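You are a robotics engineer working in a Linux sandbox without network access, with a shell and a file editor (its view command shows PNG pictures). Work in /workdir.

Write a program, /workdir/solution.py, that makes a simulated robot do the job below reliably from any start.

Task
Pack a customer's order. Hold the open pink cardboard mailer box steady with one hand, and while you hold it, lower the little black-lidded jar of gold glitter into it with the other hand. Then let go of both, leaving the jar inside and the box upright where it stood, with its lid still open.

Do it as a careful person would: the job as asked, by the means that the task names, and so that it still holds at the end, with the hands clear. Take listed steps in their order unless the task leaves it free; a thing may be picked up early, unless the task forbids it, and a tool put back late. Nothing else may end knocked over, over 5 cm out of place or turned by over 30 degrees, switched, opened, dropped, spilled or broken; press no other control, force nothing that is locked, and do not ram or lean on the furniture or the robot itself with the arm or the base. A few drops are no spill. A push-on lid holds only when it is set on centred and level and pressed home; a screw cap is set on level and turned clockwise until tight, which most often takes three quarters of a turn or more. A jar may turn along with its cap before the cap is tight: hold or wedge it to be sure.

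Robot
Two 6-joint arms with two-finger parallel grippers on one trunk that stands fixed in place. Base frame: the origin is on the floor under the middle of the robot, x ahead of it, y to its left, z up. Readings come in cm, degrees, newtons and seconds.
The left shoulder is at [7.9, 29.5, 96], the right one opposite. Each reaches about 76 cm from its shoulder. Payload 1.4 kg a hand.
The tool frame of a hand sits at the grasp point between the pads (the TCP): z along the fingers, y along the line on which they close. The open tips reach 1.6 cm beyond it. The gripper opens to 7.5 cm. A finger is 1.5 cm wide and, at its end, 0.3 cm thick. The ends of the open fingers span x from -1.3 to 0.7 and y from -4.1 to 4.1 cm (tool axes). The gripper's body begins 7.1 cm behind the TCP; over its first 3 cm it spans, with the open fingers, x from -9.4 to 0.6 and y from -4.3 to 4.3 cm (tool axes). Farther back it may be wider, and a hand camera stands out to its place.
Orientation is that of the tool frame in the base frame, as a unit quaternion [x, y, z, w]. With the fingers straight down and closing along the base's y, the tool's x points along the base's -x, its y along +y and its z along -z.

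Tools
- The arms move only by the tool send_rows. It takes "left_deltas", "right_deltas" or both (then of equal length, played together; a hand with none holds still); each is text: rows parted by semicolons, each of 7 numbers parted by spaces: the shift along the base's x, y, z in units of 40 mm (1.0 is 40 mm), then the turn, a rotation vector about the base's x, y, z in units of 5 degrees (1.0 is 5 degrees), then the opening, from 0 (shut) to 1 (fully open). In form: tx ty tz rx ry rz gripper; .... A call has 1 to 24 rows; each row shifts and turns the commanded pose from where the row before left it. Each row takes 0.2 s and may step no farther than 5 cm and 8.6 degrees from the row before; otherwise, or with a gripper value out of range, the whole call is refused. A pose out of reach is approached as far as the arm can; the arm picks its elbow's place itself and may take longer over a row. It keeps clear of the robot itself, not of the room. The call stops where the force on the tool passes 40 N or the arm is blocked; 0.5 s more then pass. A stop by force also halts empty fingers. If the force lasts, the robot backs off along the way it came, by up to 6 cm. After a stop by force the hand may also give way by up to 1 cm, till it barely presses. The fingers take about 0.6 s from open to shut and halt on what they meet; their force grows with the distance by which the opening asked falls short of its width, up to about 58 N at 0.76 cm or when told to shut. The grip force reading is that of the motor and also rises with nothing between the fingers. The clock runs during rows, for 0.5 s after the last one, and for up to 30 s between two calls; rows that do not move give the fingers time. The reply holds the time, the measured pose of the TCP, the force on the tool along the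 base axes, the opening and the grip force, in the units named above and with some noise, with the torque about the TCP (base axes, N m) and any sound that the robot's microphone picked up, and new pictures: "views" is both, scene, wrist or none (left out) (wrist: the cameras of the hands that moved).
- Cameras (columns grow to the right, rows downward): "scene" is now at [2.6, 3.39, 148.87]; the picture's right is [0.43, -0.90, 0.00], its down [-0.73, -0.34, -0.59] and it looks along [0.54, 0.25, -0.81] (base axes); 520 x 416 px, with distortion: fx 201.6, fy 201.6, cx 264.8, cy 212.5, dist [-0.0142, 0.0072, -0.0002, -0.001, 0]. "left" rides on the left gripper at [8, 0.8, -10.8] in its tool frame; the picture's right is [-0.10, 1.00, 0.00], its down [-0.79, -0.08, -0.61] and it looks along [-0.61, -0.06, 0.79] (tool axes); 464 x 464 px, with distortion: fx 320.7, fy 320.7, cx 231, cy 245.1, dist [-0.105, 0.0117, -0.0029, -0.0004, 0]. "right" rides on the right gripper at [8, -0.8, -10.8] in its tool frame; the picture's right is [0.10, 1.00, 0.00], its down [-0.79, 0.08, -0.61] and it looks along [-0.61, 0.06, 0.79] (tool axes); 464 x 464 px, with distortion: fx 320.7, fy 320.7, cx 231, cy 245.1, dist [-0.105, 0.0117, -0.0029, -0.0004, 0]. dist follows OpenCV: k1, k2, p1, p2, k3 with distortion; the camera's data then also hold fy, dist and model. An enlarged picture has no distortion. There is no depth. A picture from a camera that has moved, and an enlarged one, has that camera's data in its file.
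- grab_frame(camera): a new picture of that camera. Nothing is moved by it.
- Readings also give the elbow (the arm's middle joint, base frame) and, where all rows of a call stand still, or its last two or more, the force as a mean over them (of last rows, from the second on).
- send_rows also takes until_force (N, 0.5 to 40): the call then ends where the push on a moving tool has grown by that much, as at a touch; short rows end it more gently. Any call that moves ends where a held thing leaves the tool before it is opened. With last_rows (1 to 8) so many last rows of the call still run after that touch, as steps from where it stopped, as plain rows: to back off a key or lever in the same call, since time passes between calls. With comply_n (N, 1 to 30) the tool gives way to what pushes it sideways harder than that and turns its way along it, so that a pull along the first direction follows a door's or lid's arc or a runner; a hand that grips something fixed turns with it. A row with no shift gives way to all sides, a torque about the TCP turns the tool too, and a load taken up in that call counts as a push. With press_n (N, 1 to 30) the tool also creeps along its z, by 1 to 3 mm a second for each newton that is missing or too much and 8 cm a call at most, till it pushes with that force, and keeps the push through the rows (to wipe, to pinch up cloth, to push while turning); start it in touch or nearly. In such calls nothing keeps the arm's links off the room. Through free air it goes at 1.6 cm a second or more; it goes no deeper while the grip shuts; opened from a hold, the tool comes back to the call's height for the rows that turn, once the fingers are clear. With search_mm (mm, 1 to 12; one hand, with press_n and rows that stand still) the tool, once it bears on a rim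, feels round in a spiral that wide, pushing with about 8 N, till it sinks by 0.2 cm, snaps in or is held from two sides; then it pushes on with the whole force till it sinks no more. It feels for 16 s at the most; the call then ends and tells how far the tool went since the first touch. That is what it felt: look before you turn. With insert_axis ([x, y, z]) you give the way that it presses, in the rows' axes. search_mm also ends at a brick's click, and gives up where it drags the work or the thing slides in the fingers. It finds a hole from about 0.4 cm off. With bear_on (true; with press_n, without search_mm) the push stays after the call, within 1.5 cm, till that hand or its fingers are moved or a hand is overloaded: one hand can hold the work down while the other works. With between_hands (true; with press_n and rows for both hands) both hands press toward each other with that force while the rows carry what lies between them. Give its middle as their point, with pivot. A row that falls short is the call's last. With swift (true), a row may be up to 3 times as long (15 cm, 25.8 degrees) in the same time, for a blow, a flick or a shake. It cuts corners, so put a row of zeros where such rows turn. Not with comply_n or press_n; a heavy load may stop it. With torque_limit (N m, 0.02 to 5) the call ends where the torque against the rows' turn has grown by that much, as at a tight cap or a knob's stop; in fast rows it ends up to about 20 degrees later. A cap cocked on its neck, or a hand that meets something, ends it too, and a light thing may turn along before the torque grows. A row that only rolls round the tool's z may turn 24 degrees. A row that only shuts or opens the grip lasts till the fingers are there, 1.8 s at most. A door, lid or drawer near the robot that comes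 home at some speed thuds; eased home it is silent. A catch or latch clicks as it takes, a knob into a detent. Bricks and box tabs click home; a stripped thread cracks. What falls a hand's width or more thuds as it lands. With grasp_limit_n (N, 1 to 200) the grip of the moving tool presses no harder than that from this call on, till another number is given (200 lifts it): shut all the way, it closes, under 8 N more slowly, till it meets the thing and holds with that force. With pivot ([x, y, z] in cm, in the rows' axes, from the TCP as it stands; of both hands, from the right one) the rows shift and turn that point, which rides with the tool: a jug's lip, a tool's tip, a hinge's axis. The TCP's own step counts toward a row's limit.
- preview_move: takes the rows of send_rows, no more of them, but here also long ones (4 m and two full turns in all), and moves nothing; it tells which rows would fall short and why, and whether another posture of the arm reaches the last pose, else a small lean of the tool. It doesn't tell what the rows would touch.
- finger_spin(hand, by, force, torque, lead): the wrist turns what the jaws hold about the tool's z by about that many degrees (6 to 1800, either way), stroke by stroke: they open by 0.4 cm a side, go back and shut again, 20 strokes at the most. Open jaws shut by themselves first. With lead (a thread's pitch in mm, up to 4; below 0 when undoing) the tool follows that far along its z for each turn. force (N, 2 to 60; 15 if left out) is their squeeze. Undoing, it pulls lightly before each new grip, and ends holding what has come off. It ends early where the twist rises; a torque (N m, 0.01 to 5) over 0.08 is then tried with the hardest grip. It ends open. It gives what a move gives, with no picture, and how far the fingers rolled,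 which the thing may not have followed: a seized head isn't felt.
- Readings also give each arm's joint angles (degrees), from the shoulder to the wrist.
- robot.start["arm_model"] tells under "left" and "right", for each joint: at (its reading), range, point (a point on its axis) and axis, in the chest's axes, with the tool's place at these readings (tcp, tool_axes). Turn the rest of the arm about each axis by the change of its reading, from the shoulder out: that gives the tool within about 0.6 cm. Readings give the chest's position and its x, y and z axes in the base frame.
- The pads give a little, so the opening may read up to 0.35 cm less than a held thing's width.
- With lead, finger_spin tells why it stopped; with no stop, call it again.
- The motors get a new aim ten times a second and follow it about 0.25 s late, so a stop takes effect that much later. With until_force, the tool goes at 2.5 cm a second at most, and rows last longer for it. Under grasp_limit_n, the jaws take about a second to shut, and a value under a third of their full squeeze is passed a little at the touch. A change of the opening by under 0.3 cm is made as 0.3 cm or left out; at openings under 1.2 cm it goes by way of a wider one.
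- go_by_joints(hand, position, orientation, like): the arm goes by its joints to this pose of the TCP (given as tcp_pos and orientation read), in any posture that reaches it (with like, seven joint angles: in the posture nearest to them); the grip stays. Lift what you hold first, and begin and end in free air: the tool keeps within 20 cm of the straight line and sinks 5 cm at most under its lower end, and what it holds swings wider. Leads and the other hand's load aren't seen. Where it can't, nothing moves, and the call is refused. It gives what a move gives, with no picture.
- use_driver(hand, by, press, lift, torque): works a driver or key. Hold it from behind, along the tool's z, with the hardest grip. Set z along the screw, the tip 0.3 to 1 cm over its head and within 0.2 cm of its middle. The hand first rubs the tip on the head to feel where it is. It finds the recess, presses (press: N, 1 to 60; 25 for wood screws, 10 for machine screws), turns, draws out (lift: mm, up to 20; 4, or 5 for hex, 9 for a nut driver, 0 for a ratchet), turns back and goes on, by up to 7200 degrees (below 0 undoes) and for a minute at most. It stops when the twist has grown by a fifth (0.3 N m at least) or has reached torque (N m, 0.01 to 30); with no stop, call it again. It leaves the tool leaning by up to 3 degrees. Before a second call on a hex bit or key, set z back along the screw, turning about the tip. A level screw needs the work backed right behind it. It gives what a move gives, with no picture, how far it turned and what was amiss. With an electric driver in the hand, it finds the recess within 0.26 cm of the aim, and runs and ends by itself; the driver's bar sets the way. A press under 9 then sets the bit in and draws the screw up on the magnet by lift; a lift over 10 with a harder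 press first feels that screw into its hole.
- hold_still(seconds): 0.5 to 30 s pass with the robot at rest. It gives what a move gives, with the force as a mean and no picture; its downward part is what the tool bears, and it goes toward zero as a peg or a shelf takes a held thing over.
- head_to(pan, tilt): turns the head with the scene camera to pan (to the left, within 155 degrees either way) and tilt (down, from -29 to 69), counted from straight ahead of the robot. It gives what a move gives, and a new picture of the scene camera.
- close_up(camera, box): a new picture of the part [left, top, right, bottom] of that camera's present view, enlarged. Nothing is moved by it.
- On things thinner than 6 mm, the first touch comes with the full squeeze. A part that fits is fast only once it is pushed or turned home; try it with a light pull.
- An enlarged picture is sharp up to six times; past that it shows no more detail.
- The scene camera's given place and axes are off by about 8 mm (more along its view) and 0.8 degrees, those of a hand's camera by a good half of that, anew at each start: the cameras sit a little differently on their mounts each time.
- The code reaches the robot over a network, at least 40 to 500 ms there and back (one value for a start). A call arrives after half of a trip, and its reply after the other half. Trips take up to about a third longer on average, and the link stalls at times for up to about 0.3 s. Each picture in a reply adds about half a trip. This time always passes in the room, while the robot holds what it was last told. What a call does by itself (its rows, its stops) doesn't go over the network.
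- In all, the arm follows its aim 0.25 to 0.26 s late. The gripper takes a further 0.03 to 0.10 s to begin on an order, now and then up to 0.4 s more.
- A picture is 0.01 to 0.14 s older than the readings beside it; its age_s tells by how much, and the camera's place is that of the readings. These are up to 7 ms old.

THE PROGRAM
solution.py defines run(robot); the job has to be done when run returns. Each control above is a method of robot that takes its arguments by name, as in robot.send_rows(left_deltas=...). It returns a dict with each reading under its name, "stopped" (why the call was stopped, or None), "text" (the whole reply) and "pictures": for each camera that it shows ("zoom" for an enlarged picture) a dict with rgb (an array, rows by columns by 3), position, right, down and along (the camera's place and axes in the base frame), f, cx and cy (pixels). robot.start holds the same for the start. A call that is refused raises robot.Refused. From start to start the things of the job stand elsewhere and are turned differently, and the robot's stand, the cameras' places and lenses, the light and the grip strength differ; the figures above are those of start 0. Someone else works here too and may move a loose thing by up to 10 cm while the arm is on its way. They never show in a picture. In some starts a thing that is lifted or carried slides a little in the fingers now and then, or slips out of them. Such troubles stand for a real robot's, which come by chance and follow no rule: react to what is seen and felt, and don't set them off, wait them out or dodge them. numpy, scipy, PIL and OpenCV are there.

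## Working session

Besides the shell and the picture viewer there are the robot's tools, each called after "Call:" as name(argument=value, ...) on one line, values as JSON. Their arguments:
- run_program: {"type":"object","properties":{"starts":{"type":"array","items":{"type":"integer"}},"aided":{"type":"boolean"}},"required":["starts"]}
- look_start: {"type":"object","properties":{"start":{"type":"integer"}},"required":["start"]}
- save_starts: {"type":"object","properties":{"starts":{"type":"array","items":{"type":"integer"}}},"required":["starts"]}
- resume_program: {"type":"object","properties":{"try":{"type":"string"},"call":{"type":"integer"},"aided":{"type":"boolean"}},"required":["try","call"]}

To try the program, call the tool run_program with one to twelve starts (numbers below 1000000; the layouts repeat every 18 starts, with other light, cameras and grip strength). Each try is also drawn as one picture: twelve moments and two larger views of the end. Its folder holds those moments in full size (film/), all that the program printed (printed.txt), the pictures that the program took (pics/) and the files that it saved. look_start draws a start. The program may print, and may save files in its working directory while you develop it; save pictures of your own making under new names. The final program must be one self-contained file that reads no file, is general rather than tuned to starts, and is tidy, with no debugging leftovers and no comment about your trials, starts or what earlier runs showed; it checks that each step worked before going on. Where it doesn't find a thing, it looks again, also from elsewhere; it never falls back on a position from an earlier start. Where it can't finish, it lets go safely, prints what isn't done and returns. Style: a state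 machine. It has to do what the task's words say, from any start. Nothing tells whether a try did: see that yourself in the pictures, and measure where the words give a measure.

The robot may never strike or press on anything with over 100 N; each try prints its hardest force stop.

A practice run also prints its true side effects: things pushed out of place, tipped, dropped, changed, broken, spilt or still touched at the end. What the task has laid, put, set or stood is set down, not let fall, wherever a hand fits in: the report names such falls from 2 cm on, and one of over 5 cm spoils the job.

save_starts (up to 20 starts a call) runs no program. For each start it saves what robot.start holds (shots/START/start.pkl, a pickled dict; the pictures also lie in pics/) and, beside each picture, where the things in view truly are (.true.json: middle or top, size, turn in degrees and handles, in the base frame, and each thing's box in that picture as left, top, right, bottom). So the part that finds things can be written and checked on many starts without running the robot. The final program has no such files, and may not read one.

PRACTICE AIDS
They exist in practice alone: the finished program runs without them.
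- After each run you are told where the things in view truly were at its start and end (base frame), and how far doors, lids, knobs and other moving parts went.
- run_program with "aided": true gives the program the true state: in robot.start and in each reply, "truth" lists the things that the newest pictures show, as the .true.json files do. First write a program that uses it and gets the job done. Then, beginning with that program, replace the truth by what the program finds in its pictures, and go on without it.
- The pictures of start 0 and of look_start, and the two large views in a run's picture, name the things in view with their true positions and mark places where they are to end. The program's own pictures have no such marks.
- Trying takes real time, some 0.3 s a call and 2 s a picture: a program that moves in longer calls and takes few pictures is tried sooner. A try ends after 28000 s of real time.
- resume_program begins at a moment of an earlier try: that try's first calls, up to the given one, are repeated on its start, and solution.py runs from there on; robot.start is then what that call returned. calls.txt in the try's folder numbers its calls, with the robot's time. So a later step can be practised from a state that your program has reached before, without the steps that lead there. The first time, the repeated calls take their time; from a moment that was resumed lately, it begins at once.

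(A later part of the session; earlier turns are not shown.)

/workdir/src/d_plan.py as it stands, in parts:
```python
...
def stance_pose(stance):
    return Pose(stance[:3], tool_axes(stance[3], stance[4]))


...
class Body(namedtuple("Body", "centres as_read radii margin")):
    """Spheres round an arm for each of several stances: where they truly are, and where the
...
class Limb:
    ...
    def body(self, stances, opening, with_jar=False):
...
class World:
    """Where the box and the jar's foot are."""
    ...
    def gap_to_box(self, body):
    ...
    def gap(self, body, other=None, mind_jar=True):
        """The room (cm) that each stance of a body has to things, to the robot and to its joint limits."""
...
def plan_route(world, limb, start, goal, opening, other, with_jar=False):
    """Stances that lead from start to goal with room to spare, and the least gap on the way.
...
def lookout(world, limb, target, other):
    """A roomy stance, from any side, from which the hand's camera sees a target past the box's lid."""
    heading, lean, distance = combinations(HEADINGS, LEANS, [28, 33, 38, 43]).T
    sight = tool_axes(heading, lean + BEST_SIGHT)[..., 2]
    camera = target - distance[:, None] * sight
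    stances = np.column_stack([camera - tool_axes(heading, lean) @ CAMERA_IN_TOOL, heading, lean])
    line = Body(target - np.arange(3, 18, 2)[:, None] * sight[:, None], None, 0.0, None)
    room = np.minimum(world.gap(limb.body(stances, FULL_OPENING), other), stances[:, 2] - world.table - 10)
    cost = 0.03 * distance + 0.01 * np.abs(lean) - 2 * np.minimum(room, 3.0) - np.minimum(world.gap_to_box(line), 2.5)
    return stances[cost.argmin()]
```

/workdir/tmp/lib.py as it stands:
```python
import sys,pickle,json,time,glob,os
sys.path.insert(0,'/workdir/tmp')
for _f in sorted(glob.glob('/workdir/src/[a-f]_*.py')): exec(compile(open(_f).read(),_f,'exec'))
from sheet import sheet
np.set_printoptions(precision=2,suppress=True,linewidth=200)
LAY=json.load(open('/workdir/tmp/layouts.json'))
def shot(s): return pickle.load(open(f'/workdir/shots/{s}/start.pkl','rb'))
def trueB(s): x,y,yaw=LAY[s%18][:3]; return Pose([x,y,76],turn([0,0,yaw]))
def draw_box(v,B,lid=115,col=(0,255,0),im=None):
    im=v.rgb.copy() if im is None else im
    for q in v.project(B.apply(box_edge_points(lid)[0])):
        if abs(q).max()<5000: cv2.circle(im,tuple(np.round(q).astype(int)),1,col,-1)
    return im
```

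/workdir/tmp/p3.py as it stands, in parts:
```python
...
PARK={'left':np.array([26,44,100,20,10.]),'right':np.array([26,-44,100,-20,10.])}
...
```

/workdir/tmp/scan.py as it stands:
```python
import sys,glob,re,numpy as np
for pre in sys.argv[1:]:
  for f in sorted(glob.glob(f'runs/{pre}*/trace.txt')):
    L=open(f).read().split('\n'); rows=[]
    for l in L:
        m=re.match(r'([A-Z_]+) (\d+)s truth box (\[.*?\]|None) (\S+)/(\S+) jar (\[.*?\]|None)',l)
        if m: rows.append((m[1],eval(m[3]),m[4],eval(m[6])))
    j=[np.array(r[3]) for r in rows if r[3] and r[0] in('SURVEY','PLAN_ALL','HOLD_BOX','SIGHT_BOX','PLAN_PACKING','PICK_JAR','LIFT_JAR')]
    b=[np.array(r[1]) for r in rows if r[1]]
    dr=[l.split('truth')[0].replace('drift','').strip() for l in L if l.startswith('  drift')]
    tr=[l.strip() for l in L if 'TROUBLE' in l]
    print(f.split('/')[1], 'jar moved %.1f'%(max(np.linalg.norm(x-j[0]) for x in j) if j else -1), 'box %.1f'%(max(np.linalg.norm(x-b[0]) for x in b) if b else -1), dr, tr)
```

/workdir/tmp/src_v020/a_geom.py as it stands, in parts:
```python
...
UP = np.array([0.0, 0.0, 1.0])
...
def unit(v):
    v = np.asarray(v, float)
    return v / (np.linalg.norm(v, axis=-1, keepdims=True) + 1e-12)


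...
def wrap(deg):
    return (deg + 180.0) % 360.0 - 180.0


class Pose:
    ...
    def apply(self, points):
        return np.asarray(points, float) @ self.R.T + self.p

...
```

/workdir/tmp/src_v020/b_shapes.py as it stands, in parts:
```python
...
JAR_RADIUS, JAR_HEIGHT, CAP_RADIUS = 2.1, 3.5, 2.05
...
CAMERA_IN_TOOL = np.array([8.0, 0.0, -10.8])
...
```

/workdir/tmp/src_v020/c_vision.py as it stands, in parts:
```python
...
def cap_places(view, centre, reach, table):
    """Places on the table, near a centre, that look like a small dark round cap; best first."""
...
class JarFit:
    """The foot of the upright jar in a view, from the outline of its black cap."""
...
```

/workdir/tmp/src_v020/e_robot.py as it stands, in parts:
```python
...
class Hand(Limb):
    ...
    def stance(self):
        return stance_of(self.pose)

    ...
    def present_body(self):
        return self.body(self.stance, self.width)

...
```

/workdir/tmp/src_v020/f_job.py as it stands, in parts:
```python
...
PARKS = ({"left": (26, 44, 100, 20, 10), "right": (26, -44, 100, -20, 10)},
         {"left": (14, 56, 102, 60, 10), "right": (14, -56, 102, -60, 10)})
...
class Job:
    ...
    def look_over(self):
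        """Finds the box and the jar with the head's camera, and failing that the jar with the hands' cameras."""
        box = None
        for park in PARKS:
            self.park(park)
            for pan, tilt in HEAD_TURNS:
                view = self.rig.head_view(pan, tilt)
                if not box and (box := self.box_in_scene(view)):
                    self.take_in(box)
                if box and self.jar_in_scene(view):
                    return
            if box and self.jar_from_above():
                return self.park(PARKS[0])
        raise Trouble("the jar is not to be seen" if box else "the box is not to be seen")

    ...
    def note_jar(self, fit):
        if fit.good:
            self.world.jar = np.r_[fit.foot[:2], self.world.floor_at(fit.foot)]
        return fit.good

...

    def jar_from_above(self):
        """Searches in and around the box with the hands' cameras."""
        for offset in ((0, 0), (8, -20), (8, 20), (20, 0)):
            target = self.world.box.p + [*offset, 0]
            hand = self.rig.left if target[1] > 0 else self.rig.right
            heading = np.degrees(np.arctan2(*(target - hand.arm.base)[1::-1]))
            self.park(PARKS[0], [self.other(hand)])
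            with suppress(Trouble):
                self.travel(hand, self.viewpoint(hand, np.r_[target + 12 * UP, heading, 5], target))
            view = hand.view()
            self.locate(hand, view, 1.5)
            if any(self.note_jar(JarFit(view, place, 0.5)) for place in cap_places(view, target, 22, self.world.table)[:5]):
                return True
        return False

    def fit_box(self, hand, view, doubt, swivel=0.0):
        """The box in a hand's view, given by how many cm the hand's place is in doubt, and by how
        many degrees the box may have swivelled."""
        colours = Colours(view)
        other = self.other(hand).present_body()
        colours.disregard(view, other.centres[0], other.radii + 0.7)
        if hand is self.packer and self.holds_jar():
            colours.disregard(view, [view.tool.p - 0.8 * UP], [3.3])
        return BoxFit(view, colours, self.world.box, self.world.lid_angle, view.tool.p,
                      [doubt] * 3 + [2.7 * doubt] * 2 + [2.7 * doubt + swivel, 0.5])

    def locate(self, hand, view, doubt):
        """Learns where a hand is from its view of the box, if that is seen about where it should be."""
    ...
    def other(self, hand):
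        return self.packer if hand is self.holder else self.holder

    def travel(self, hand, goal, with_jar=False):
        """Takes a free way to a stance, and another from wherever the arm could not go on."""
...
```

```bash
cd /workdir; python3 - <<'EOF'
p='src/d_plan.py'; s=open(p).read()
s=s.replace('''    """A roomy stance, from any side, from which the hand's camera sees a target past the box's lid."""''','''    """The cost of the best stance from which the hand's camera sees a target past the box's lid, and that stance."""''')
s=s.replace('''np.minimum(world.gap_to_box(line), 2.5)
    return stances[cost.argmin()]''','''np.minimum(world.gap_to_box(line), 2.5)
    return cost.min(), stances[cost.argmin()]''')
open(p,'w').write(s)
EOF
cat > tmp/p4.py <<'EOF'
exec(open('/workdir/tmp/p3.py').read().split("if __name__")[0])
for s in range(18):
    W=World(trueB(s),115,None); out=[]
    for tg in (W.box.apply([0,-3.3,0]),W.box.apply([0,3.3,0]),W.box.p+[4,-20,0],W.box.p+[4,20,0]):
        t=tg+JAR_HEIGHT*UP; best=None
        for h,k in (('left','right'),('right','left')):
            o=L[k].body(PARK[k],7.5); c,st=lookout(W,L[h],t,o)
            if not best or c<best[0]: best=(c,st,h,o)
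        c,st,h,o=best; cam=stance_pose(st).apply(CAMERA_IN_TOOL)
        line=Body((t+np.arange(3,18,2)[:,None]*unit(cam-t))[None],None,0.,None)
        out.append('%s%s g%.1f los%.1f r%.1f'%(h[0],st.round(0).astype(int),W.gap(L[h].body(st,7.5),o)[0],W.gap_to_box(line)[0],plan_route(W,L[h],PARK[h],st,7.5,o)[1]))
    print(s,' | '.join(out),flush=True)
EOF
time python3 tmp/p4.py
```

```text
0 l[  39   20   95 -130    0] g4.1 los4.6 r4.1 | l[  40   13   95 -140    0] g3.7 los4.2 r3.7 | r[ 42  -4  95 -80  -5] g3.2 los11.6 r3.2 | l[  42   37   95 -100    0] g4.6 los12.4 r4.6
1 l[ 46  15  95 -50   5] g3.2 los4.7 r3.2 | l[  45    8   95 -140   -5] g3.5 los5.6 r3.5 | r[ 46  -8  94 -20  10] g3.4 los7.5 r3.4 | l[  50   31   95 -110   -5] g3.7 los12.0 r3.3
2 l[  40   16   95 -130    0] g4.9 los3.8 r3.5 | l[  46   13   95 -130   -5] g3.7 los4.8 r3.6 | r[ 46  -7  95 -80 -10] g3.2 los11.5 r3.2 | l[  47   35   95 -100    0] g4.2 los12.8 r4.1
3 l[ 45  14  95 -40   5] g3.2 los2.6 r2.5 | l[48 13 94 30 15] g3.7 los5.6 r3.4 | r[ 48  -5  93 -10  20] g3.7 los11.6 r3.7 | l[ 51  36  94 -30  10] g3.6 los9.9 r3.6
4 l[  46   11   95 -140   -5] g3.3 los5.2 r3.3 | l[  45   19   95 -130    0] g3.5 los4.7 r3.5 | r[ 44  -5  94 -10  10] g3.1 los8.5 r3.1 | l[  49   36   95 -100    0] g3.0 los11.9 r3.0
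5 l[  45   16   95 -130    0] g4.0 los4.4 r4.0 | l[42  6 95 80  0] g3.0 los4.3 r3.0 | r[ 47 -10  95 -90 -10] g3.4 los9.3 r3.4 | l[  48   33   95 -110    0] g3.3 los13.5 r3.3
6 l[ 51  26  94 -40  10] g3.0 los4.5 r3.0 | l[ 50  21  94 -60  10] g3.8 los4.7 r3.8 | l[ 51   6  93 -40  25] g3.7 los7.3 r3.7 | l[ 52  41  94 -10  15] g3.9 los11.6 r3.9
7 r[52 -2 91 70 35] g4.3 los2.5 r4.3 | l[ 52  24  97 -60  20] g3.4 los3.6 r3.4 | r[52 -8 93  0 25] g4.9 los11.4 r4.9 | l[ 54  35  93 -30  20] g4.3 los13.1 r4.3
8 l[ 47  11  94 -80  10] g3.4 los5.4 r3.4 | l[  46   14   95 -130    0] g3.3 los4.8 r3.3 | r[ 46  -9  94 -20  10] g3.5 los6.7 r3.5 | l[  50   30   95 -110   -5] g3.5 los11.7 r3.2
9 l[  40    5   95 -150    0] g3.4 los5.1 r3.4 | l[  41   12   95 -140    0] g4.0 los4.5 r4.0 | r[ 42 -11  95 -80   0] g4.2 los10.3 r4.2 | l[  43   29   95 -110    0] g5.3 los13.5 r5.1
10 l[  45   10   95 -140    0] g3.0 los5.5 r2.9 | l[  49   11   95 -140  -10] g3.5 los4.8 r2.9 | r[ 46  -9  94 -20  10] g3.1 los13.3 r3.1 | l[  51   30   95 -110   -5] g3.4 los10.2 r3.1
11 l[  47   21   95 -120    0] g3.7 los3.8 r3.7 | l[ 49  18  94 -70  10] g3.1 los5.2 r3.1 | r[46 -5 94 10 15] g3.1 los10.8 r3.1 | l[  52   36   95 -110  -10] g3.0 los9.3 r2.7
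12 l[  38    0   95 -150   -5] g3.5 los5.2 r3.5 | l[  39    8   95 -140    0] g4.7 los4.7 r4.7 | r[ 41 -15  95 -90   0] g3.6 los11.3 r3.6 | l[  42   25   95 -120    0] g4.1 los12.5 r4.1
13 l[  47   23   95 -120    0] g3.9 los4.3 r3.9 | l[  46   16   95 -130    0] g3.5 los5.3 r3.5 | r[44 -2 94  0 15] g3.6 los11.5 r3.6 | l[  50   39   95 -100   -5] g3.5 los13.3 r3.0
14 l[ 52  21  94 -60  15] g3.5 los3.6 r3.5 | l[ 52  15  93 -60  20] g4.3 los4.9 r4.3 | r[ 51  -6  93 -10  25] g4.1 los11.6 r4.1 | l[ 53  33  94 -10  15] g3.6 los12.0 r3.6
15 l[  45   10   95 -140   -5] g3.9 los5.3 r3.8 | l[ 47  10  94 -30  10] g3.1 los5.2 r2.7 | r[ 47 -11  94 -10  10] g3.2 los13.6 r3.2 | l[ 48  30  95 -20   5] g3.1 los11.0 r3.1
16 r[ 43 -11  95 -80   0] g3.8 los5.0 r3.8 | r[ 44 -11  94  40  10] g3.2 los5.3 r3.2 | r[  50  -30   95 -110   -5] g3.8 los10.6 r3.4 | l[ 48  14  94 -70  10] g3.5 los12.1 r3.5
17 l[  48   15   95 -130   -5] g3.2 los5.7 r3.2 | l[ 48  23  95 -50   5] g3.1 los3.2 r2.7 | l[ 47   2  93 -40  20] g3.4 los9.1 r3.0 | l[ 49  40  94 -40  10] g3.7 los12.8 r3.7
real	0m33.453s
user	0m56.717s
sys	0m7.068s
```

```bash
cd /workdir; python3 - <<'EOF'
p='src/d_plan.py'; s=open(p).read()
s=s.replace('''    cost = 0.03 * distance + 0.01 * np.abs(lean) - 2 * np.minimum(room, 3.0) - np.minimum(world.gap_to_box(line), 2.5)
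''','''    askew = np.abs(wrap(heading - np.degrees(np.arctan2(*(target - limb.arm.base)[1::-1]))))
    cost = (0.03 * distance + 0.005 * askew + 0.01 * np.abs(lean - 20)
            - 2 * np.minimum(room, 3.0) - np.minimum(world.gap_to_box(line), 2.5))
''')
open(p,'w').write(s)
p='src/f_job.py'; s=open(p).read()
old=s[s.index("    def jar_from_above(self):"):s.index("    def fit_box(self")]
new='''    def jar_from_above(self, last_seen):
        """Searches with the hands' cameras: where the jar last was, in the box and beside it."""
        for target in (*last_seen, *(self.world.box.p + [[0, 0, 0], [4, -20, 0], [4, 20, 0]])):
            self.park(PARKS[0])
            _, stance, hand = min(((*lookout(self.world, hand, target + JAR_HEIGHT * UP, self.other(hand).present_body()), hand)
                                   for hand in (self.holder, self.packer)), key=lambda choice: choice[0])
            with suppress(Trouble):
                self.travel(hand, stance)
            view = hand.view()
            if self.locate(hand, view, 1.5):
                view = hand.view()
            if any(self.note_jar(JarFit(view, place, 0.5)) for place in cap_places(view, target, 22, self.world.table)[:5]):
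                return True
        return False

'''
s=s.replace(old,new)
s=s.replace('''        box = None
        for park in PARKS:
''','''        box, last_seen = None, [self.world.jar] if self.world and self.world.jar is not None else []
        for park in PARKS:
''')
s=s.replace("if box and self.jar_from_above():","if box and self.jar_from_above(last_seen):")
open(p,'w').write(s)
EOF
python3 tmp/p4.py | head -18; ./build.sh debug; grep -n "CHECK" -B3 -A6 runs/020_start115/trace.txt | head -20 | cut -c1-150
```

```text
0 l[ 31  21  93 -20  20] g3.7 los4.1 r3.2 | l[ 32  15  93 -30  20] g6.1 los4.2 r3.4 | l[ 37   0  93 -40  20] g7.6 los10.1 r5.8 | l[35 34 93 10 20] g7.3 los11.2 r5.6
1 l[ 41  15  93 -20  20] g11.6 los3.9 r5.8 | l[ 38  11  93 -30  20] g11.1 los3.9 r5.8 | r[ 43 -12  93  20  20] g8.7 los10.2 r5.9 | l[43 30 93  0 20] g13.5 los10.6 r5.9
2 r[35  9 93 50 20] g5.0 los4.0 r5.0 | l[ 39  15  93 -20  20] g4.3 los5.6 r4.3 | r[ 40 -10  93  30  20] g11.7 los13.2 r5.8 | l[39 33 93  0 20] g3.6 los7.6 r3.6
3 r[43  6 93 50 25] g5.3 los3.0 r5.3 | r[45  9 91 40 35] g4.6 los5.3 r4.6 | r[48 -9 93 30 20] g7.3 los13.4 r5.9 | l[47 34 93  0 20] g4.5 los8.5 r4.5
4 l[ 43  13  95 -30   5] g3.3 los4.5 r3.3 | l[ 40  18  95 -20   5] g3.3 los3.8 r3.3 | l[ 43  -1  93 -40  20] g5.3 los3.2 r3.6 | l[42 33 93 10 20] g12.3 los10.3 r5.9
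5 l[ 37  17  93 -20  20] g9.9 los3.9 r5.8 | l[ 36  11  93 -30  20] g10.3 los4.0 r5.8 | r[ 41 -13  93  30  20] g12.8 los12.4 r5.8 | l[40 31 93  0 20] g12.2 los12.1 r5.9
6 l[ 48  24  93 -10  20] g11.6 los3.9 r5.9 | l[ 45  20  93 -20  20] g11.6 los3.9 r5.9 | l[ 50   4  93 -30  25] g5.1 los8.2 r5.1 | l[50 39 93 10 20] g9.7 los10.7 r5.9
7 r[47  1 96 40 25] g3.3 los3.4 r3.3 | l[ 52  24  97 -60  20] g3.4 los3.6 r3.4 | r[ 53 -11  93  20  25] g6.6 los12.1 r6.0 | l[53 32 93  0 20] g7.0 los10.8 r5.9
8 l[ 44  13  93 -60  20] g3.4 los5.5 r3.4 | l[ 41  14  95 -20   5] g3.3 los4.1 r3.3 | r[ 43 -13  93  20  20] g7.2 los11.4 r5.9 | l[43 30 93  0 20] g13.8 los10.5 r5.9
9 r[36 -3 93 70 20] g3.1 los3.3 r3.1 | r[37  5 94 70 15] g3.1 los5.4 r3.1 | l[ 38  -7  93 -50  20] g4.7 los8.1 r3.4 | l[35 27 93  0 20] g7.4 los11.0 r5.2
10 r[39  3 93 50 20] g7.7 los3.4 r5.8 | r[43  6 93 40 25] g5.0 los5.0 r5.0 | r[ 44 -13  93  20  20] g12.8 los14.5 r5.9 | l[43 30 93  0 20] g5.2 los9.8 r5.2
11 l[ 39  21  93 -20  20] g7.9 los3.4 r5.8 | l[ 43  16  93 -20  20] g7.4 los4.8 r5.9 | r[46 -7 93 30 20] g8.8 los11.5 r5.9 | l[45 35 93 10 20] g4.7 los8.1 r4.7
12 l[ 35   2  95 -40   5] g3.3 los4.1 r3.3 | l[ 34   9  95 -40   5] g3.3 los4.1 r3.3 | r[ 35 -19  93  20  20] g7.5 los12.8 r4.8 | l[ 34  25  93 -10  20] g6.6 los12.1 r4.5
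13 l[ 39  23  93 -10  20] g11.4 los3.9 r5.8 | l[ 38  17  93 -20  20] g11.2 los3.9 r5.8 | r[43 -6 93 30 20] g10.5 los12.4 r5.8 | l[43 37 93 10 20] g12.9 los11.7 r5.9
14 l[ 48  18  93 -20  20] g11.2 los4.1 r5.9 | l[ 49  11  93 -20  20] g8.0 los4.1 r5.9 | r[ 51 -11  93  20  25] g8.1 los12.8 r6.0 | l[52 32 93  0 20] g8.8 los11.7 r5.9
15 r[40  4 93 50 20] g6.7 los4.1 r5.8 | r[44  3 93 40 25] g6.5 los4.0 r5.9 | r[ 45 -14  93  20  20] g12.7 los14.5 r5.9 | l[44 28 93  0 20] g4.9 los8.6 r4.9
16 r[ 39 -19  93  50  20] g3.6 los3.2 r3.6 | r[ 43 -13  93  50  20] g3.1 los5.4 r3.1 | r[ 42 -31  93   0  20] g13.5 los10.6 r5.9 | l[ 43  13  93 -30  20] g7.5 los11.3 r5.8
17 r[43  6 92 60 30] g3.8 los2.7 r3.8 | l[ 47  21  95 -10   5] g3.6 los2.5 r2.9 | r[47 -6 93 30 20] g7.3 los11.7 r5.9 | l[46 36 93 10 20] g5.3 los7.5 r5.3
1405 solution.py
69-  #52 84.3s l n=9 d=[0.   0.   4.88] r=[ 0.1 -0.2  0. ]  -> [62.41 17.93 82.47] w=5.62 g=0 F=[-0.  0. -3.] 
70-  route gap 2.3 to [ 60.77  22.03  86.44 -54.2   39.62]
71-  #53 86.4s l n=4 d=[-0.85  1.5   2.33] r=[-0.  -0.7 -0. ]  -> [62.14 19.22 85.52] w=5.62 g=0 F=[ 6. -1. -1.] 
72:CHECK 86s truth box [56.1, 11.9, 78.0] -13.0/0 jar [55.3, 8.7, 78.0]/0
73-  route gap 3.7 to [ 26. -44. 100. -20.  10.]
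74-  #54 91.4s r n=21 d=[-27.19 -48.53   8.31] r=[-13.6  30.  -90.1]  -> [ 26.39 -45.77  99.38] w=7.50 g=0 F=[-2.  2. -1.] 
75-  route gap 3.4 to [ 26.  44. 100.  20.  10.]
76-  #55 96.3s l n=20 d=[-35.34  22.17  12.83] r=[-3.  29.6 74.2]  -> [26.65 41.39 98.88] w=7.50 g=0 F=[-1. -1. -2.] 
77-  scene box (array([55.65, 14.21, 77.03]), np.float64(-12.3), np.float64(114.2), np.float64(0.95), 179)
78-  jar False [14.9  47.93 77.03] from [15.15 48.21 77.03] sh 0.33 dk 1.18 g 0.13 db 0.13
--
105-  fit l True ov 0.94 ed 70 db 1.58 d [ 0.13  0.1  -0.41] [-0.3 -0.3 -0.1] bias [-0.82  2.01  0.55] [ 1.9 -3.2 -2.8] cam [ 0.2  -0.21  0.57] 0.85 a
106-  TROUBLE the jar is not to be seen
107-RECOVER 129s truth box [56.1, 11.9, 78.0] -13.0/0 jar [55.3, 8.7, 78.0]/0
108:CHECK 129s truth box [56.1, 11.9, 78.0] -13.0/0 jar [55.3, 8.7, 78.0]/0
109-  scene box (array([55.66, 14.21, 77.02]), np.float64(-12.3), np.float64(114.2), np.float64(0.95), 179)
110-  route gap -7.7 to [ 55.1   14.58  95.95 -32.63  13.  ]
111-  fit l True ov 0.92 ed 70 db 1.58 d [ 0.08 -0.12 -0.37] [-0.  -0.3  0.1] bias [-0.69  2.11  0.14] [ 2.3 -3.3 -2.8] cam [ 0.2  -0.21  0.57] 0.85 a
112-  route gap -18.2 to [63.04 -6.05 95.95 22.78 13.  ]
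113-  fit r False ov 0.00 ed 0 db 2.60 d [0. 0. 0.] [0. 0. 0.] bias [-0.52  2.03  1.03] [-0.1 -0.8  1.4] cam [-0.6  -0.11  0.29] 0.87 at [-16.7  -63.3
```

Call:
run_program(starts=[115,125,126,127,128,129,130,131,132,133,134,135], aided=true)

```text
start 115: the program ran to its end; ended at 94 s after 56 calls; force stops 0; side effects: none; picture: runs/021_start115/film.png
truly, at the start (base frame, cm): mailer box middle [56.5, 11.5, 78.0], turned -10.0 degrees; glitter jar middle [59.0, -8.0, 77.6], turned -90.0 degrees; mailer lid middle [48.5, 12.9, 85.9], turned to 115.0 degrees (shut 0.0, open 115.0); lid middle [59.0, -8.0, 79.1], turned -90.0 degrees
truly, at the end (base frame, cm): mailer box middle [56.9, 11.3, 78.0], turned -8.0 degrees; glitter jar middle [57.5, 8.4, 78.0], turned -92.0 degrees; mailer lid middle [49.0, 12.4, 85.9], turned to 114.2 degrees (shut 0.0, open 115.0)
truly, parts that move: mailer lid turns from 0 (shut) to 115 (open) degrees: 115 at the start, 114.2 to 115 on the way, 114.2 at the end; kitchen scale tare button slides from 0 (shut) to 2 (open) mm: -0 at the start, -0 to -0 on the way, -0 at the end; blue pouch zip turns from 0 (shut) to 70 (open) degrees: -0 at the start, -0 to -0 on the way, -0 at the end
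Done: the jar is in the box, which stands open where it stood.

start 125: the program ran to its end; ended at 90 s after 55 calls; force stops 0; side effects: none; picture: runs/021_start125/film.png
truly, at the start (base frame, cm): mailer box middle [48.9, 17.3, 78.0], turned -20.0 degrees; glitter jar middle [54.0, -13.0, 77.6], turned -90.0 degrees; mailer lid middle [41.3, 20.1, 85.9], turned to 115.0 degrees (shut 0.0, open 115.0); lid middle [54.0, -13.0, 79.1], turned -90.0 degrees
truly, at the end (base frame, cm): mailer box middle [48.5, 17.9, 78.0], turned -25.0 degrees; glitter jar middle [46.8, 14.9, 78.0], turned -90.0 degrees; mailer lid middle [41.2, 21.4, 85.9], turned to 115.0 degrees (shut 0.0, open 115.0); lid middle [46.8, 14.9, 79.5], turned -90.0 degrees
truly, parts that move: mailer lid turns from 0 (shut) to 115 (open) degrees: 115 at the start, 114.9 to 115 on the way, 115 at the end; kitchen scale tare button slides from 0 (shut) to 2 (open) mm: -0 at the start, -0 to -0 on the way, -0 at the end; blue pouch zip turns from 0 (shut) to 70 (open) degrees: -0 at the start, -0 to -0 on the way, -0 at the end
Done: the jar is in the box, which stands open where it stood.

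start 126: the program ran to its end; ended at 95 s after 59 calls; force stops 0; side effects: none; picture: runs/021_start126/film.png
truly, at the start (base frame, cm): mailer box middle [38.0, 14.9, 78.0], turned -172.0 degrees; glitter jar middle [49.0, -8.0, 77.6], turned -90.0 degrees; mailer lid middle [46.0, 16.0, 85.9], turned to 115.0 degrees (shut 0.0, open 115.0); lid middle [49.0, -8.0, 79.1], turned -90.0 degrees
truly, at the end (base frame, cm): mailer box middle [38.0, 15.2, 78.0], turned -172.0 degrees; glitter jar middle [38.6, 11.5, 78.0], turned -91.0 degrees; mailer lid middle [46.0, 16.3, 85.9], turned to 115.0 degrees (shut 0.0, open 115.0); lid middle [38.6, 11.5, 79.5], turned -91.0 degrees
truly, parts that move: mailer lid turns from 0 (shut) to 115 (open) degrees: 115 at the start, 115 to 115 on the way, 115 at the end; blue pouch zip turns from 0 (shut) to 70 (open) degrees: -0 at the start, -0 to -0 on the way, -0 at the end; kitchen scale tare button slides from 0 (shut) to 2 (open) mm: -0 at the start, -0 to -0 on the way, -0 at the end
Done: the jar is in the box, which stands open where it stood.

start 127: the program ran to its end; ended at 111 s after 57 calls; force stops 0; side effects: none; picture: runs/021_start127/film.png
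truly, at the start (base frame, cm): mailer box middle [45.9, 10.2, 78.0], turned 145.0 degrees; glitter jar middle [54.0, -8.0, 77.6], turned -90.0 degrees; mailer lid middle [52.5, 5.6, 85.9], turned to 115.0 degrees (shut 0.0, open 115.0); lid middle [54.0, -8.0, 79.1], turned -90.0 degrees
truly, at the end (base frame, cm): mailer box middle [45.9, 10.2, 78.0], turned 145.0 degrees; glitter jar middle [43.8, 7.7, 78.0], turned -131.0 degrees
truly, parts that move: mailer lid turns from 0 (shut) to 115 (open) degrees: 115 at the start, 115 to 115 on the way, 115 at the end; kitchen scale tare button slides from 0 (shut) to 2 (open) mm: -0 at the start, -0 to -0 on the way, -0 at the end; blue pouch zip turns from 0 (shut) to 70 (open) degrees: -0 at the start, -0 to -0 on the way, -0 at the end
Done: the jar is in the box, which stands open where it stood.

start 128: the program ran to its end; ended at 97 s after 57 calls; force stops 0; side effects: none; picture: runs/021_start128/film.png
truly, at the start (base frame, cm): mailer box middle [42.2, 13.4, 78.0], turned -113.0 degrees; glitter jar middle [49.0, -8.0, 77.6], turned -90.0 degrees; mailer lid middle [45.3, 20.8, 85.9], turned to 115.0 degrees (shut 0.0, open 115.0); lid middle [49.0, -8.0, 79.1], turned -90.0 degrees; kitchen scale tare button middle [62.4, 10.5, 77.9], slid to -0.0 (shut 0.0, open 0.2); kitchen scale middle [71.0, 16.0, 76.9], turned -90.0 degrees
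truly, at the end (base frame, cm): mailer box middle [42.2, 13.6, 78.0], turned -112.0 degrees; glitter jar middle [46.7, 14.0, 78.0], turned -89.0 degrees; mailer lid middle [45.2, 21.0, 85.9], turned to 114.6 degrees (shut 0.0, open 115.0); lid middle [46.7, 14.0, 79.5], turned -89.0 degrees
truly, parts that move: mailer lid turns from 0 (shut) to 115 (open) degrees: 115 at the start, 114.6 to 115 on the way, 114.6 at the end; kitchen scale tare button slides from 0 (shut) to 2 (open) mm: -0 at the start, -0 to -0 on the way, -0 at the end; blue pouch zip turns from 0 (shut) to 70 (open) degrees: -0 at the start, -0 to -0 on the way, -0 at the end
Done: the jar is in the box, which stands open where it stood.

start 129: the program ran to its end; ended at 100 s after 56 calls; force stops 0; side effects: none; picture: runs/021_start129/film.png
truly, at the start (base frame, cm): mailer box middle [50.6, 14.1, 78.0], turned -56.0 degrees; glitter jar middle [59.0, -13.0, 77.6], turned -90.0 degrees; mailer lid middle [46.0, 20.8, 85.9], turned to 115.0 degrees (shut 0.0, open 115.0); lid middle [59.0, -13.0, 79.1], turned -90.0 degrees
truly, at the end (base frame, cm): mailer box middle [50.5, 15.9, 78.0], turned -68.0 degrees; glitter jar middle [47.4, 14.8, 78.0], turned -90.0 degrees; mailer lid middle [47.6, 23.4, 85.9], turned to 115.0 degrees (shut 0.0, open 115.0); lid middle [47.4, 14.8, 79.5], turned -90.0 degrees
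truly, parts that move: mailer lid turns from 0 (shut) to 115 (open) degrees: 115 at the start, 115 to 115 on the way, 115 at the end; kitchen scale tare button slides from 0 (shut) to 2 (open) mm: -0 at the start, -0 to -0 on the way, -0 at the end; blue pouch zip turns from 0 (shut) to 70 (open) degrees: -0 at the start, -0 to -0 on the way, -0 at the end
Done: the jar is in the box, which stands open where it stood.

start 130: the program ran to its end; ended at 101 s after 62 calls; force stops 0; side effects: none; picture: runs/021_start130/film.png
truly, at the start (base frame, cm): mailer box middle [44.6, 13.9, 78.0], turned 21.0 degrees; glitter jar middle [54.0, -8.0, 77.6], turned -90.0 degrees; mailer lid middle [37.0, 11.0, 85.9], turned to 115.0 degrees (shut 0.0, open 115.0); lid middle [54.0, -8.0, 79.1], turned -90.0 degrees; kitchen scale tare button middle [67.4, 10.5, 77.9], slid to -0.0 (shut 0.0, open 0.2)
truly, at the end (base frame, cm): mailer box middle [44.6, 14.0, 78.0], turned 21.0 degrees; glitter jar middle [46.4, 10.6, 78.0], turned -70.0 degrees; mailer lid middle [37.1, 11.1, 85.9], turned to 115.0 degrees (shut 0.0, open 115.0)
truly, parts that move: mailer lid turns from 0 (shut) to 115 (open) degrees: 115 at the start, 115 to 115 on the way, 115 at the end; kitchen scale tare button slides from 0 (shut) to 2 (open) mm: -0 at the start, -0 to -0 on the way, -0 at the end; blue pouch zip turns from 0 (shut) to 70 (open) degrees: -0 at the start, -0 to -0 on the way, -0 at the end
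Done: the jar is in the box, which stands open where it stood.

start 131: the program ran to its end; ended at 94 s after 54 calls; force stops 0; side effects: none; picture: runs/021_start131/film.png
truly, at the start (base frame, cm): mailer box middle [43.2, 10.8, 78.0], turned 171.0 degrees; glitter jar middle [54.0, -3.0, 77.6], turned -90.0 degrees; mailer lid middle [51.2, 9.6, 85.9], turned to 115.0 degrees (shut 0.0, open 115.0); lid middle [54.0, -3.0, 79.1], turned -90.0 degrees; kitchen scale tare button middle [67.4, 15.5, 77.9], slid to -0.0 (shut 0.0, open 0.2)
truly, at the end (base frame, cm): mailer box middle [43.3, 10.8, 78.0], turned 172.0 degrees; glitter jar middle [42.9, 8.0, 78.0], turned -102.0 degrees; lid middle [42.9, 8.0, 79.5], turned -102.0 degrees
truly, parts that move: mailer lid turns from 0 (shut) to 115 (open) degrees: 115 at the start, 115 to 115 on the way, 115 at the end; kitchen scale tare button slides from 0 (shut) to 2 (open) mm: -0 at the start, -0 to -0 on the way, -0 at the end; blue pouch zip turns from 0 (shut) to 70 (open) degrees: -0 at the start, -0 to -0 on the way, -0 at the end
Done: the jar is in the box, which stands open where it stood.

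start 132: the program ran to its end; ended at 87 s after 55 calls; force stops 0; side effects: none; picture: runs/021_start132/film.png
truly, at the start (base frame, cm): mailer box middle [53.5, 20.2, 78.0], turned 156.0 degrees; glitter jar middle [54.0, -8.0, 77.6], turned -90.0 degrees; lid middle [54.0, -8.0, 79.1], turned -90.0 degrees; mailer lid middle [60.9, 16.9, 85.9], turned to 115.0 degrees (shut 0.0, open 115.0)
truly, at the end (base frame, cm): mailer box middle [53.5, 20.0, 78.0], turned 156.0 degrees; glitter jar middle [52.3, 17.1, 78.0], turned -88.0 degrees; lid middle [52.3, 17.1, 79.5], turned -88.0 degrees
truly, parts that move: mailer lid turns from 0 (shut) to 115 (open) degrees: 115 at the start, 115 to 115 on the way, 115 at the end; kitchen scale tare button slides from 0 (shut) to 2 (open) mm: -0 at the start, -0 to -0 on the way, -0 at the end; blue pouch zip turns from 0 (shut) to 70 (open) degrees: -0 at the start, -0 to -0 on the way, -0 at the end
Done: the jar is in the box, which stands open where it stood.

start 133: the program ran to its end; ended at 95 s after 57 calls; force stops 0; side effects: none; picture: runs/021_start133/film.png
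truly, at the start (base frame, cm): mailer box middle [56.5, 11.5, 78.0], turned -10.0 degrees; glitter jar middle [59.0, -8.0, 77.6], turned -90.0 degrees; mailer lid middle [48.5, 12.9, 85.9], turned to 115.0 degrees (shut 0.0, open 115.0); lid middle [59.0, -8.0, 79.1], turned -90.0 degrees
truly, at the end (base frame, cm): mailer box middle [56.2, 11.8, 78.0], turned -13.0 degrees; glitter jar middle [55.7, 8.9, 78.0], turned -91.0 degrees; mailer lid middle [48.3, 13.6, 85.9], turned to 114.9 degrees (shut 0.0, open 115.0)
truly, parts that move: mailer lid turns from 0 (shut) to 115 (open) degrees: 115 at the start, 114.9 to 115 on the way, 114.9 at the end; kitchen scale tare button slides from 0 (shut) to 2 (open) mm: -0 at the start, -0 to -0 on the way, -0 at the end; blue pouch zip turns from 0 (shut) to 70 (open) degrees: -0 at the start, -0 to -0 on the way, -0 at the end
Done: the jar is in the box, which stands open where it stood.

start 134: the program ran to its end; ended at 100 s after 56 calls; force stops 0; side effects: none; picture: runs/021_start134/film.png
truly, at the start (base frame, cm): mailer box middle [46.1, 9.7, 78.0], turned 26.0 degrees; glitter jar middle [54.0, -8.0, 77.6], turned -90.0 degrees; mailer lid middle [38.8, 6.2, 85.9], turned to 115.0 degrees (shut 0.0, open 115.0); lid middle [54.0, -8.0, 79.1], turned -90.0 degrees; kitchen scale tare button middle [67.4, 10.5, 77.9], slid to -0.0 (shut 0.0, open 0.2)
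truly, at the end (base frame, cm): mailer box middle [46.1, 9.7, 78.0], turned 26.0 degrees; glitter jar middle [48.3, 7.9, 78.0], turned -91.0 degrees; mailer lid middle [38.9, 6.2, 85.9], turned to 115.0 degrees (shut 0.0, open 115.0); lid middle [48.3, 7.9, 79.5], turned -91.0 degrees
truly, parts that move: mailer lid turns from 0 (shut) to 115 (open) degrees: 115 at the start, 114.8 to 115 on the way, 115 at the end; kitchen scale tare button slides from 0 (shut) to 2 (open) mm: -0 at the start, -0 to -0 on the way, -0 at the end; blue pouch zip turns from 0 (shut) to 70 (open) degrees: -0 at the start, -0 to -0 on the way, -0 at the end
Done: the jar is in the box, which stands open where it stood.

start 135: the program ran to its end; ended at 88 s after 53 calls; force stops 0; side effects: none; picture: runs/021_start135/film.png
truly, at the start (base frame, cm): mailer box middle [38.5, 7.2, 78.0], turned -9.0 degrees; glitter jar middle [49.0, -13.0, 77.6], turned -90.0 degrees; mailer lid middle [30.5, 8.5, 85.9], turned to 115.0 degrees (shut 0.0, open 115.0); lid middle [49.0, -13.0, 79.1], turned -90.0 degrees; kitchen scale tare button middle [62.4, 5.5, 77.9], slid to -0.0 (shut 0.0, open 0.2)
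truly, at the end (base frame, cm): mailer box middle [38.5, 7.0, 78.0], turned -9.0 degrees; glitter jar middle [37.9, 4.1, 78.0], turned -90.0 degrees; mailer lid middle [30.5, 8.3, 85.9], turned to 115.0 degrees (shut 0.0, open 115.0)
truly, parts that move: mailer lid turns from 0 (shut) to 115 (open) degrees: 115 at the start, 115 to 115 on the way, 115 at the end; kitchen scale tare button slides from 0 (shut) to 2 (open) mm: -0 at the start, -0 to -0 on the way, -0 at the end; blue pouch zip turns from 0 (shut) to 70 (open) degrees: -0 at the start, -0 to -0 on the way, -0 at the end
Done: the jar is in the box, which stands open where it stood.
```

```bash
cd /workdir; python3 tmp/scan.py 021; sed -n 1,200p runs/021_start129/trace.txt | cut -c1-200
```

```text
021_start115 jar moved 0.1 box 0.4 ['[ 0.13 -0.12]', '[ 0.13 -0.12]', '[2.08 2.07]'] []
021_start125 jar moved 0.0 box 0.9 ['[0. 0.]', '[0. 0.]', '[6.32 2.05]'] []
021_start126 jar moved 0.3 box 0.3 ['[0. 0.]', '[0. 0.]', '[2.07 1.14]'] []
021_start127 jar moved 0.2 box 0.2 ['[0. 0.]', '[0. 0.]', '[2.44 1.67]'] []
021_start128 jar moved 0.1 box 0.2 ['[0. 0.]', '[0. 0.]', '[0.65 0.65]'] []
021_start129 jar moved 0.1 box 1.8 ['[0. 0.]', '[0. 0.]', '[5.18 1.21]'] []
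021_start130 jar moved 0.2 box 0.1 ['[0. 0.]', '[0. 0.]', 'None'] []
021_start131 jar moved 0.1 box 0.1 ['[0. 0.]', '[0. 0.]', 'None'] []
021_start132 jar moved 0.2 box 0.2 ['[0. 0.]', '[0. 0.]', 'None'] []
021_start133 jar moved 0.1 box 0.5 ['[0. 0.]', '[0. 0.]', 'None'] []
021_start134 jar moved 0.4 box 0.0 ['[0. 0.]', '[0. 0.]', 'None'] []
021_start135 jar moved 0.1 box 0.2 ['[0. 0.]', '[0. 0.]', '[1.61 1.59]'] []
SURVEY 0s truth box [50.6, 14.1, 78.0] -56.0/0 jar [59.0, -13.0, 77.6]/0
  #1 3.7s r n=15 d=[ -0.75 -38.95   0.81] r=[ -2.1 -10.  -20.2]  -> [ 25.72 -43.95  99.94] w=7.50 g=0 F=[-1.  2. -2.] 
  #2 5.6s l n=6 d=[ 2.23 -4.85  1.04] r=[  1.  -10.4  19.6]  -> [25.93 44.18 99.94] w=7.50 g=0 F=[1. 3. 1.] 
  scene box (array([50.03, 15.5 , 76.44]), np.float64(-55.9), np.float64(115.9), np.float64(0.99), 156)
  fit l True ov 0.86 ed 27 db 1.97 d [-0.02  0.27  0.93] [ 1.1 -0.9 -0.3] bias [0. 0. 0.] [0. 0. 0.] cam [ 0.52 -0.41 -0.43] 0.59 at [-42.58  -2.88  23.44]
  fit r True ov 0.95 ed 116 db 0.96 d [-0.53  1.37 -0.64] [ 0.  -1.1  0.1] bias [0. 0. 0.] [0. 0. 0.] cam [-0.76 -0.23  0.29] 0.61 at [  2.51 -30.47  22.11]
  jar True [ 57.93 -11.54  76.45] from [ 57.53 -11.5   76.44] sh 1.00 dk 1.35 g 0.46 db 0.13
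PLAN_ALL 7s truth box [50.6, 14.1, 78.0] -56.0/0 jar [59.0, -13.0, 77.6]/0
  plan 0.90 left hold [4.36 7.61 3.5 ] [-85.86  55.  ] pick [ 57.63 -11.8   78.74  40.    35.  ] place [-0.   -4.    2.65] [40. 35.]
HOLD_BOX 7s truth box [50.6, 14.1, 78.0] -56.0/0 jar [59.0, -13.0, 77.6]/0
  route gap 2.9 to [ 57.65  19.41  88.86 -70.86  35.  ]
  #6 14.6s l n=20 d=[ 31.75 -25.04 -12.01] r=[-15.4 -15.2 -90.5]  -> [57.4  19.05 88.3 ] w=5.60 g=0 F=[-8.  0. -2.] 
  fit l True ov 0.94 ed 89 db 0.08 d [-0.68  1.06 -0.1 ] [ 0.7  0.2 -0.8] bias [-0.02  0.27  0.93] [-1.1 -0.9  0.3] cam [ 0.52 -0.41 -0.43] 0.59 at [-0.34  8.37 12.61]
  #8 17.6s l n=9 d=[ 2.07 -4.22 -5.18] r=[-20.9  -4.4 -14.3]  -> [59.62 14.73 83.26] w=5.60 g=0 F=[-8. -1.  0.] 
  fit l True ov 0.98 ed 81 db 0.14 d [ 0.14 -0.34 -0.21] [ 0.2  0.2 -1.1] bias [-0.7   1.32  0.82] [-0.7 -0.2  1. ] cam [ 0.52 -0.41 -0.43] 0.59 at [4.82 7.71 7.35]
  #10 19.3s l n=3 d=[-0.28  0.44  0.07] r=[-0.2  0.2  1. ]  -> [59.43 15.13 82.57] w=5.60 g=0 F=[ 3. -0.  0.] 
  #11 21.5s l n=7 d=[-0.09  0.04 -3.24] r=[ 0.3 -0.4  0.6]  -> [59.53 15.11 80.31] w=5.60 g=0 F=[1. 0. 1.] 
  fit l True ov 0.87 ed 77 db 0.11 d [0.02 0.14 0.12] [-0.4 -0.5  0.5] bias [-0.56  0.99  0.61] [0.3 0.1 1.5] cam [ 0.52 -0.41 -0.43] 0.59 at [4.38 7.87 4.49]
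  #13 23.4s l n=4 d=[-0.21 -0.08 -1.1 ] r=[ 0.8  1.1 -0.3]  -> [59.22 15.09 79.16] w=5.60 g=0 F=[-7. -1. -0.] 
  #14 27.0s l n=1 d=[0. 0. 0.] r=[0. 0. 0.] {'grasp_limit_n': 10} -> [59.16 15.08 78.81] w=1.51 g=6 F=[-1. -0.  1.] 
  fit l True ov 0.87 ed 49 db 0.05 d [0.05 0.3  0.01] [-0.4  0.3 11.3] bias [-0.54  1.13  0.73] [-0.3 -0.3  1.6] cam [ 0.52 -0.41 -0.43] 0.59 at [3.96 7.81 3.01]
SIGHT_BOX 27s truth box [50.5, 15.8, 78.1] -67.0/1 jar [59.0, -13.0, 77.6]/0
  route gap 3.7 to [44.09 11.04 90.01 40.   35.  ]
  #16 32.6s r n=22 d=[18.83 53.72 -9.38] r=[  4.3 -22.8  59.9]  -> [44.89  9.44 91.1 ] w=7.50 g=0 F=[-5. -6. -0.] 
  fit r True ov 0.99 ed 114 db 0.12 d [-0.18 -0.61  0.49] [-1.4 -0.4 -0.1] bias [-0.53  1.37 -0.64] [-0.  -1.1 -0.1] cam [-0.76 -0.23  0.29] 0.61 at [ 3.95 -8.   14.52]
PLAN_PACKING 33s truth box [50.5, 15.8, 78.1] -67.0/1 jar [59.0, -13.0, 77.6]/0
  plan 0.23 left hold [4.05 7.7  3.11] [-85.49  55.06] pick [ 57.56 -11.68  78.74  20.    40.  ] place [ 0.   -4.    2.65] [20. 40.]
PICK_JAR 33s truth box [50.5, 15.8, 78.1] -67.0/1 jar [59.0, -13.0, 77.6]/0
  route gap 3.9 to [ 55.74 -12.34  85.04  20.    40.  ]
  #18 36.2s r n=11 d=[ 11.56 -22.54  -5.91] r=[  3.2  -3.6 -19.5]  -> [ 56.32 -12.84  85.22] w=7.50 g=0 F=[-4. -1.  0.] 
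  jar True [ 58.4  -12.21  75.82] from [ 57.93 -11.54  76.44] sh 1.00 dk 1.27 g 0.45 db 0.13
  #20 38.9s r n=7 d=[ 2.41 -0.26 -2.95] r=[ 0.1  0.2 -0.5]  -> [ 58.47 -12.89  82.07] w=7.50 g=0 F=[-5. -2.  1.] 
  #21 40.2s r n=3 d=[ 0.26 -0.21  0.2 ] r=[ 0.5 -0.6 -0.2]  -> [ 58.78 -13.1   82.18] w=7.50 g=0 F=[-4. -1.  1.] 
  jar True [ 58.46 -12.19  76.37] from [ 58.4  -12.21  76.44] sh 0.88 dk 1.19 g 0.49 db 0.12
  #23 42.9s r n=7 d=[ 0.01  0.02 -3.98] r=[ 0.1 -0.1  0. ]  -> [ 59.1  -13.09  78.63] w=7.50 g=0 F=[-0.  0.  2.] 
  #24 44.2s r n=3 d=[-0.31  0.01 -0.43] r=[-0.2  0.6  0.1]  -> [ 58.95 -13.09  78.42] w=7.50 g=0 F=[-0.  0.  2.] 
  #25 47.6s r n=1 d=[0. 0. 0.] r=[0. 0. 0.] {'grasp_limit_n': 7.5} -> [ 58.78 -13.07  78.07] w=4.06 g=12 F=[-0. -1.  2.] 
  #26 49.0s r n=1 d=[0. 0. 0.] r=[0. 0. 0.] {'grasp_limit_n': 20} -> [ 58.78 -13.1   78.07] w=4.06 g=17 F=[-0.  1.  1.] 
LIFT_JAR 49s truth box [50.5, 15.8, 78.1] -68.0/1 jar [59.0, -13.1, 77.6]/2
  #28 51.3s r n=6 d=[0.  0.  5.6] r=[-0.2 -0.1  0. ]  -> [ 58.14 -13.32  82.04] w=4.06 g=18 F=[-1.  0. -1.] 
  drift [0. 0.] truth box [50.5, 15.8, 78.1] -68.0/1 jar [58.3, -13.4, 81.5]/3
CARRY_JAR 51s truth box [50.5, 15.8, 78.1] -68.0/1 jar [58.3, -13.4, 81.5]/3
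  route gap 2.0 to [46.26 15.4  84.22 20.   40.  ]
  #30 57.4s r n=24 d=[-11.17  27.95   1.63] r=[ 0.8 -1.4 -0.2]  -> [47.42 14.57 84.98] w=4.06 g=17 F=[-5. -7. -0.] 
  drift [0. 0.] truth box [50.5, 15.8, 78.1] -68.0/1 jar [47.9, 14.3, 84.0]/1
LOWER_JAR 57s truth box [50.5, 15.8, 78.1] -68.0/1 jar [47.9, 14.3, 84.0]/1
  fit l True ov 0.88 ed 48 db 0.04 d [-0.06  0.23  0.02] [ 0.1 -0.8  1.4] bias [-0.54  1.13  0.73] [-0.3 -0.3  1.6] cam [ 0.52 -0.41 -0.43] 0.59 at [3.77 7.83 3.02]
  fit r True ov 0.99 ed 67 db 0.06 d [ 0.15 -0.17 -0.76] [ 1.  -0.2 -0.6] bias [-0.71  0.76  0.55] [ 1.2 -0.5 -0.7] cam [-0.75 -0.23  0.37] 0.71 at [ 0.46 -3.66  8.37]
  #34 60.2s r n=4 d=[-0.6   0.24 -0.42] r=[-1.7  1.2  0.2]  -> [46.95 14.89 84.63] w=4.06 g=17 F=[-4. -7. -0.] 
  #35 62.2s r n=6 d=[-0.13 -0.08 -2.82] r=[0.1 0.3 0.3]  -> [46.94 14.9  82.06] w=4.06 g=17 F=[ 1. -0.  1.] 
  fit r True ov 0.98 ed 116 db 0.02 d [0.   0.09 0.02] [-0.6  0.5  0.1] bias [-0.56  0.59 -0.21] [ 0.9 -1.   0.3] cam [-0.75 -0.23  0.37] 0.71 at [-0.08 -3.92  5.45]
  #37 64.4s r n=5 d=[-0.12 -0.19 -2.3 ] r=[ 0.7 -0.4  0.1]  -> [46.72 14.88 79.65] w=4.06 g=17 F=[3. 5. 0.] 
  #38 65.7s r n=3 d=[ 0.   0.  -0.6] r=[0. 0. 0.]  -> [46.83 14.86 79.36] w=4.06 g=17 F=[-1.  0.  2.] 
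  #39 67.1s r n=3 d=[ 0.   0.  -0.6] r=[0. 0. 0.]  -> [46.77 14.96 78.96] w=4.06 g=17 F=[ 0. -0.  2.] 
  #40 68.4s r n=3 d=[ 0.   0.  -0.6] r=[0. 0. 0.]  -> [46.98 15.13 78.98] w=4.06 g=16 F=[1. 0. 3.] 
RELEASE_JAR 68s truth box [50.5, 15.9, 78.0] -68.0/0 jar [47.4, 14.8, 78.0]/1
  #41 70.0s r n=1 d=[0. 0. 0.] r=[0. 0. 0.]  -> [47.   15.13 79.03] w=5.26 g=0 F=[ 0.  1. -1.] 
  #43 71.9s r n=4 d=[0.  0.  1.3] r=[-0.6 -0.2  0. ]  -> [46.67 14.81 78.86] w=5.26 g=0 F=[-5. -5.  0.] 
  #44 73.5s r n=4 d=[0.33 0.32 1.47] r=[ 0.5 -1.   0.1]  -> [46.92 14.98 79.63] w=5.26 g=0 F=[-2. -2. -1.] 
  #45 74.8s r n=3 d=[0.08 0.15 0.7 ] r=[ 0.5 -0.7  0.1]  -> [46.99 14.92 79.73] w=5.26 g=0 F=[ 4.  6. -1.] 
  drift [5.18 1.21] truth box [50.5, 15.9, 78.0] -68.0/0 jar [47.5, 14.8, 78.0]/0
  #47 77.7s r n=9 d=[0.   0.   4.91] r=[0.6 0.2 0. ]  -> [47.01 14.87 84.44] w=5.26 g=0 F=[ 1. -1. -2.] 
  route gap 2.3 to [44.58 14.32 85.52 34.91 48.62]
  #48 80.3s r n=5 d=[-1.87 -1.24  1.27] r=[ 4.3 -7.  15. ]  -> [44.87 14.02 86.1 ] w=5.26 g=0 F=[ 3.  5. -1.] 
RELEASE_BOX 80s truth box [50.5, 15.9, 78.0] -68.0/0 jar [47.5, 14.8, 78.0]/0
  #49 81.7s l n=1 d=[0. 0. 0.] r=[0. 0. 0.]  -> [59.16 15.11 78.6 ] w=5.57 g=0 F=[3. 0. 0.] 
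  #50 84.2s l n=9 d=[0.   0.   5.11] r=[ 0.  -0.3  0. ]  -> [58.82 15.15 82.35] w=5.57 g=0 F=[ 0. -1. -3.] 
  route gap 1.7 to [ 56.88  21.11  90.7  -70.41  35.06]
  #51 87.1s l n=7 d=[-1.39  4.83  7.62] r=[19.3  3.  14.9]  -> [57.55 20.14 90.46] w=5.57 g=0 F=[-3.  1. -3.] 
CHECK 87s truth box [50.5, 15.9, 78.0] -68.0/0 jar [47.4, 14.8, 78.0]/0
  route gap 3.3 to [ 26. -44. 100. -20.  10.]
  #52 92.7s r n=24 d=[-18.33 -58.67  14.07] r=[ -5.4  36.5 -55.2]  -> [ 26.66 -44.75 100.83] w=7.45 g=0 F=[-2.  3. -3.] 
  route gap 3.6 to [ 26.  44. 100.  20.  10.]
  #53 97.2s l n=18 d=[-31.01  22.75   8.76] r=[ 9.1 23.4 90.9]  -> [27.   42.92 99.84] w=7.48 g=0 F=[3. 2. 2.] 
  scene box (array([49.73, 17.19, 76.83]), np.float64(-68.7), np.float64(115.1), np.float64(0.98), 193)
  jar True [46.61 16.14 77.17] from [46.73 16.19 77.18] sh 1.00 dk 0.85 g 0.30 db 0.12
END 98s truth box [50.5, 15.9, 78.0] -68.0/0 jar [47.4, 14.8, 78.0]/0
```

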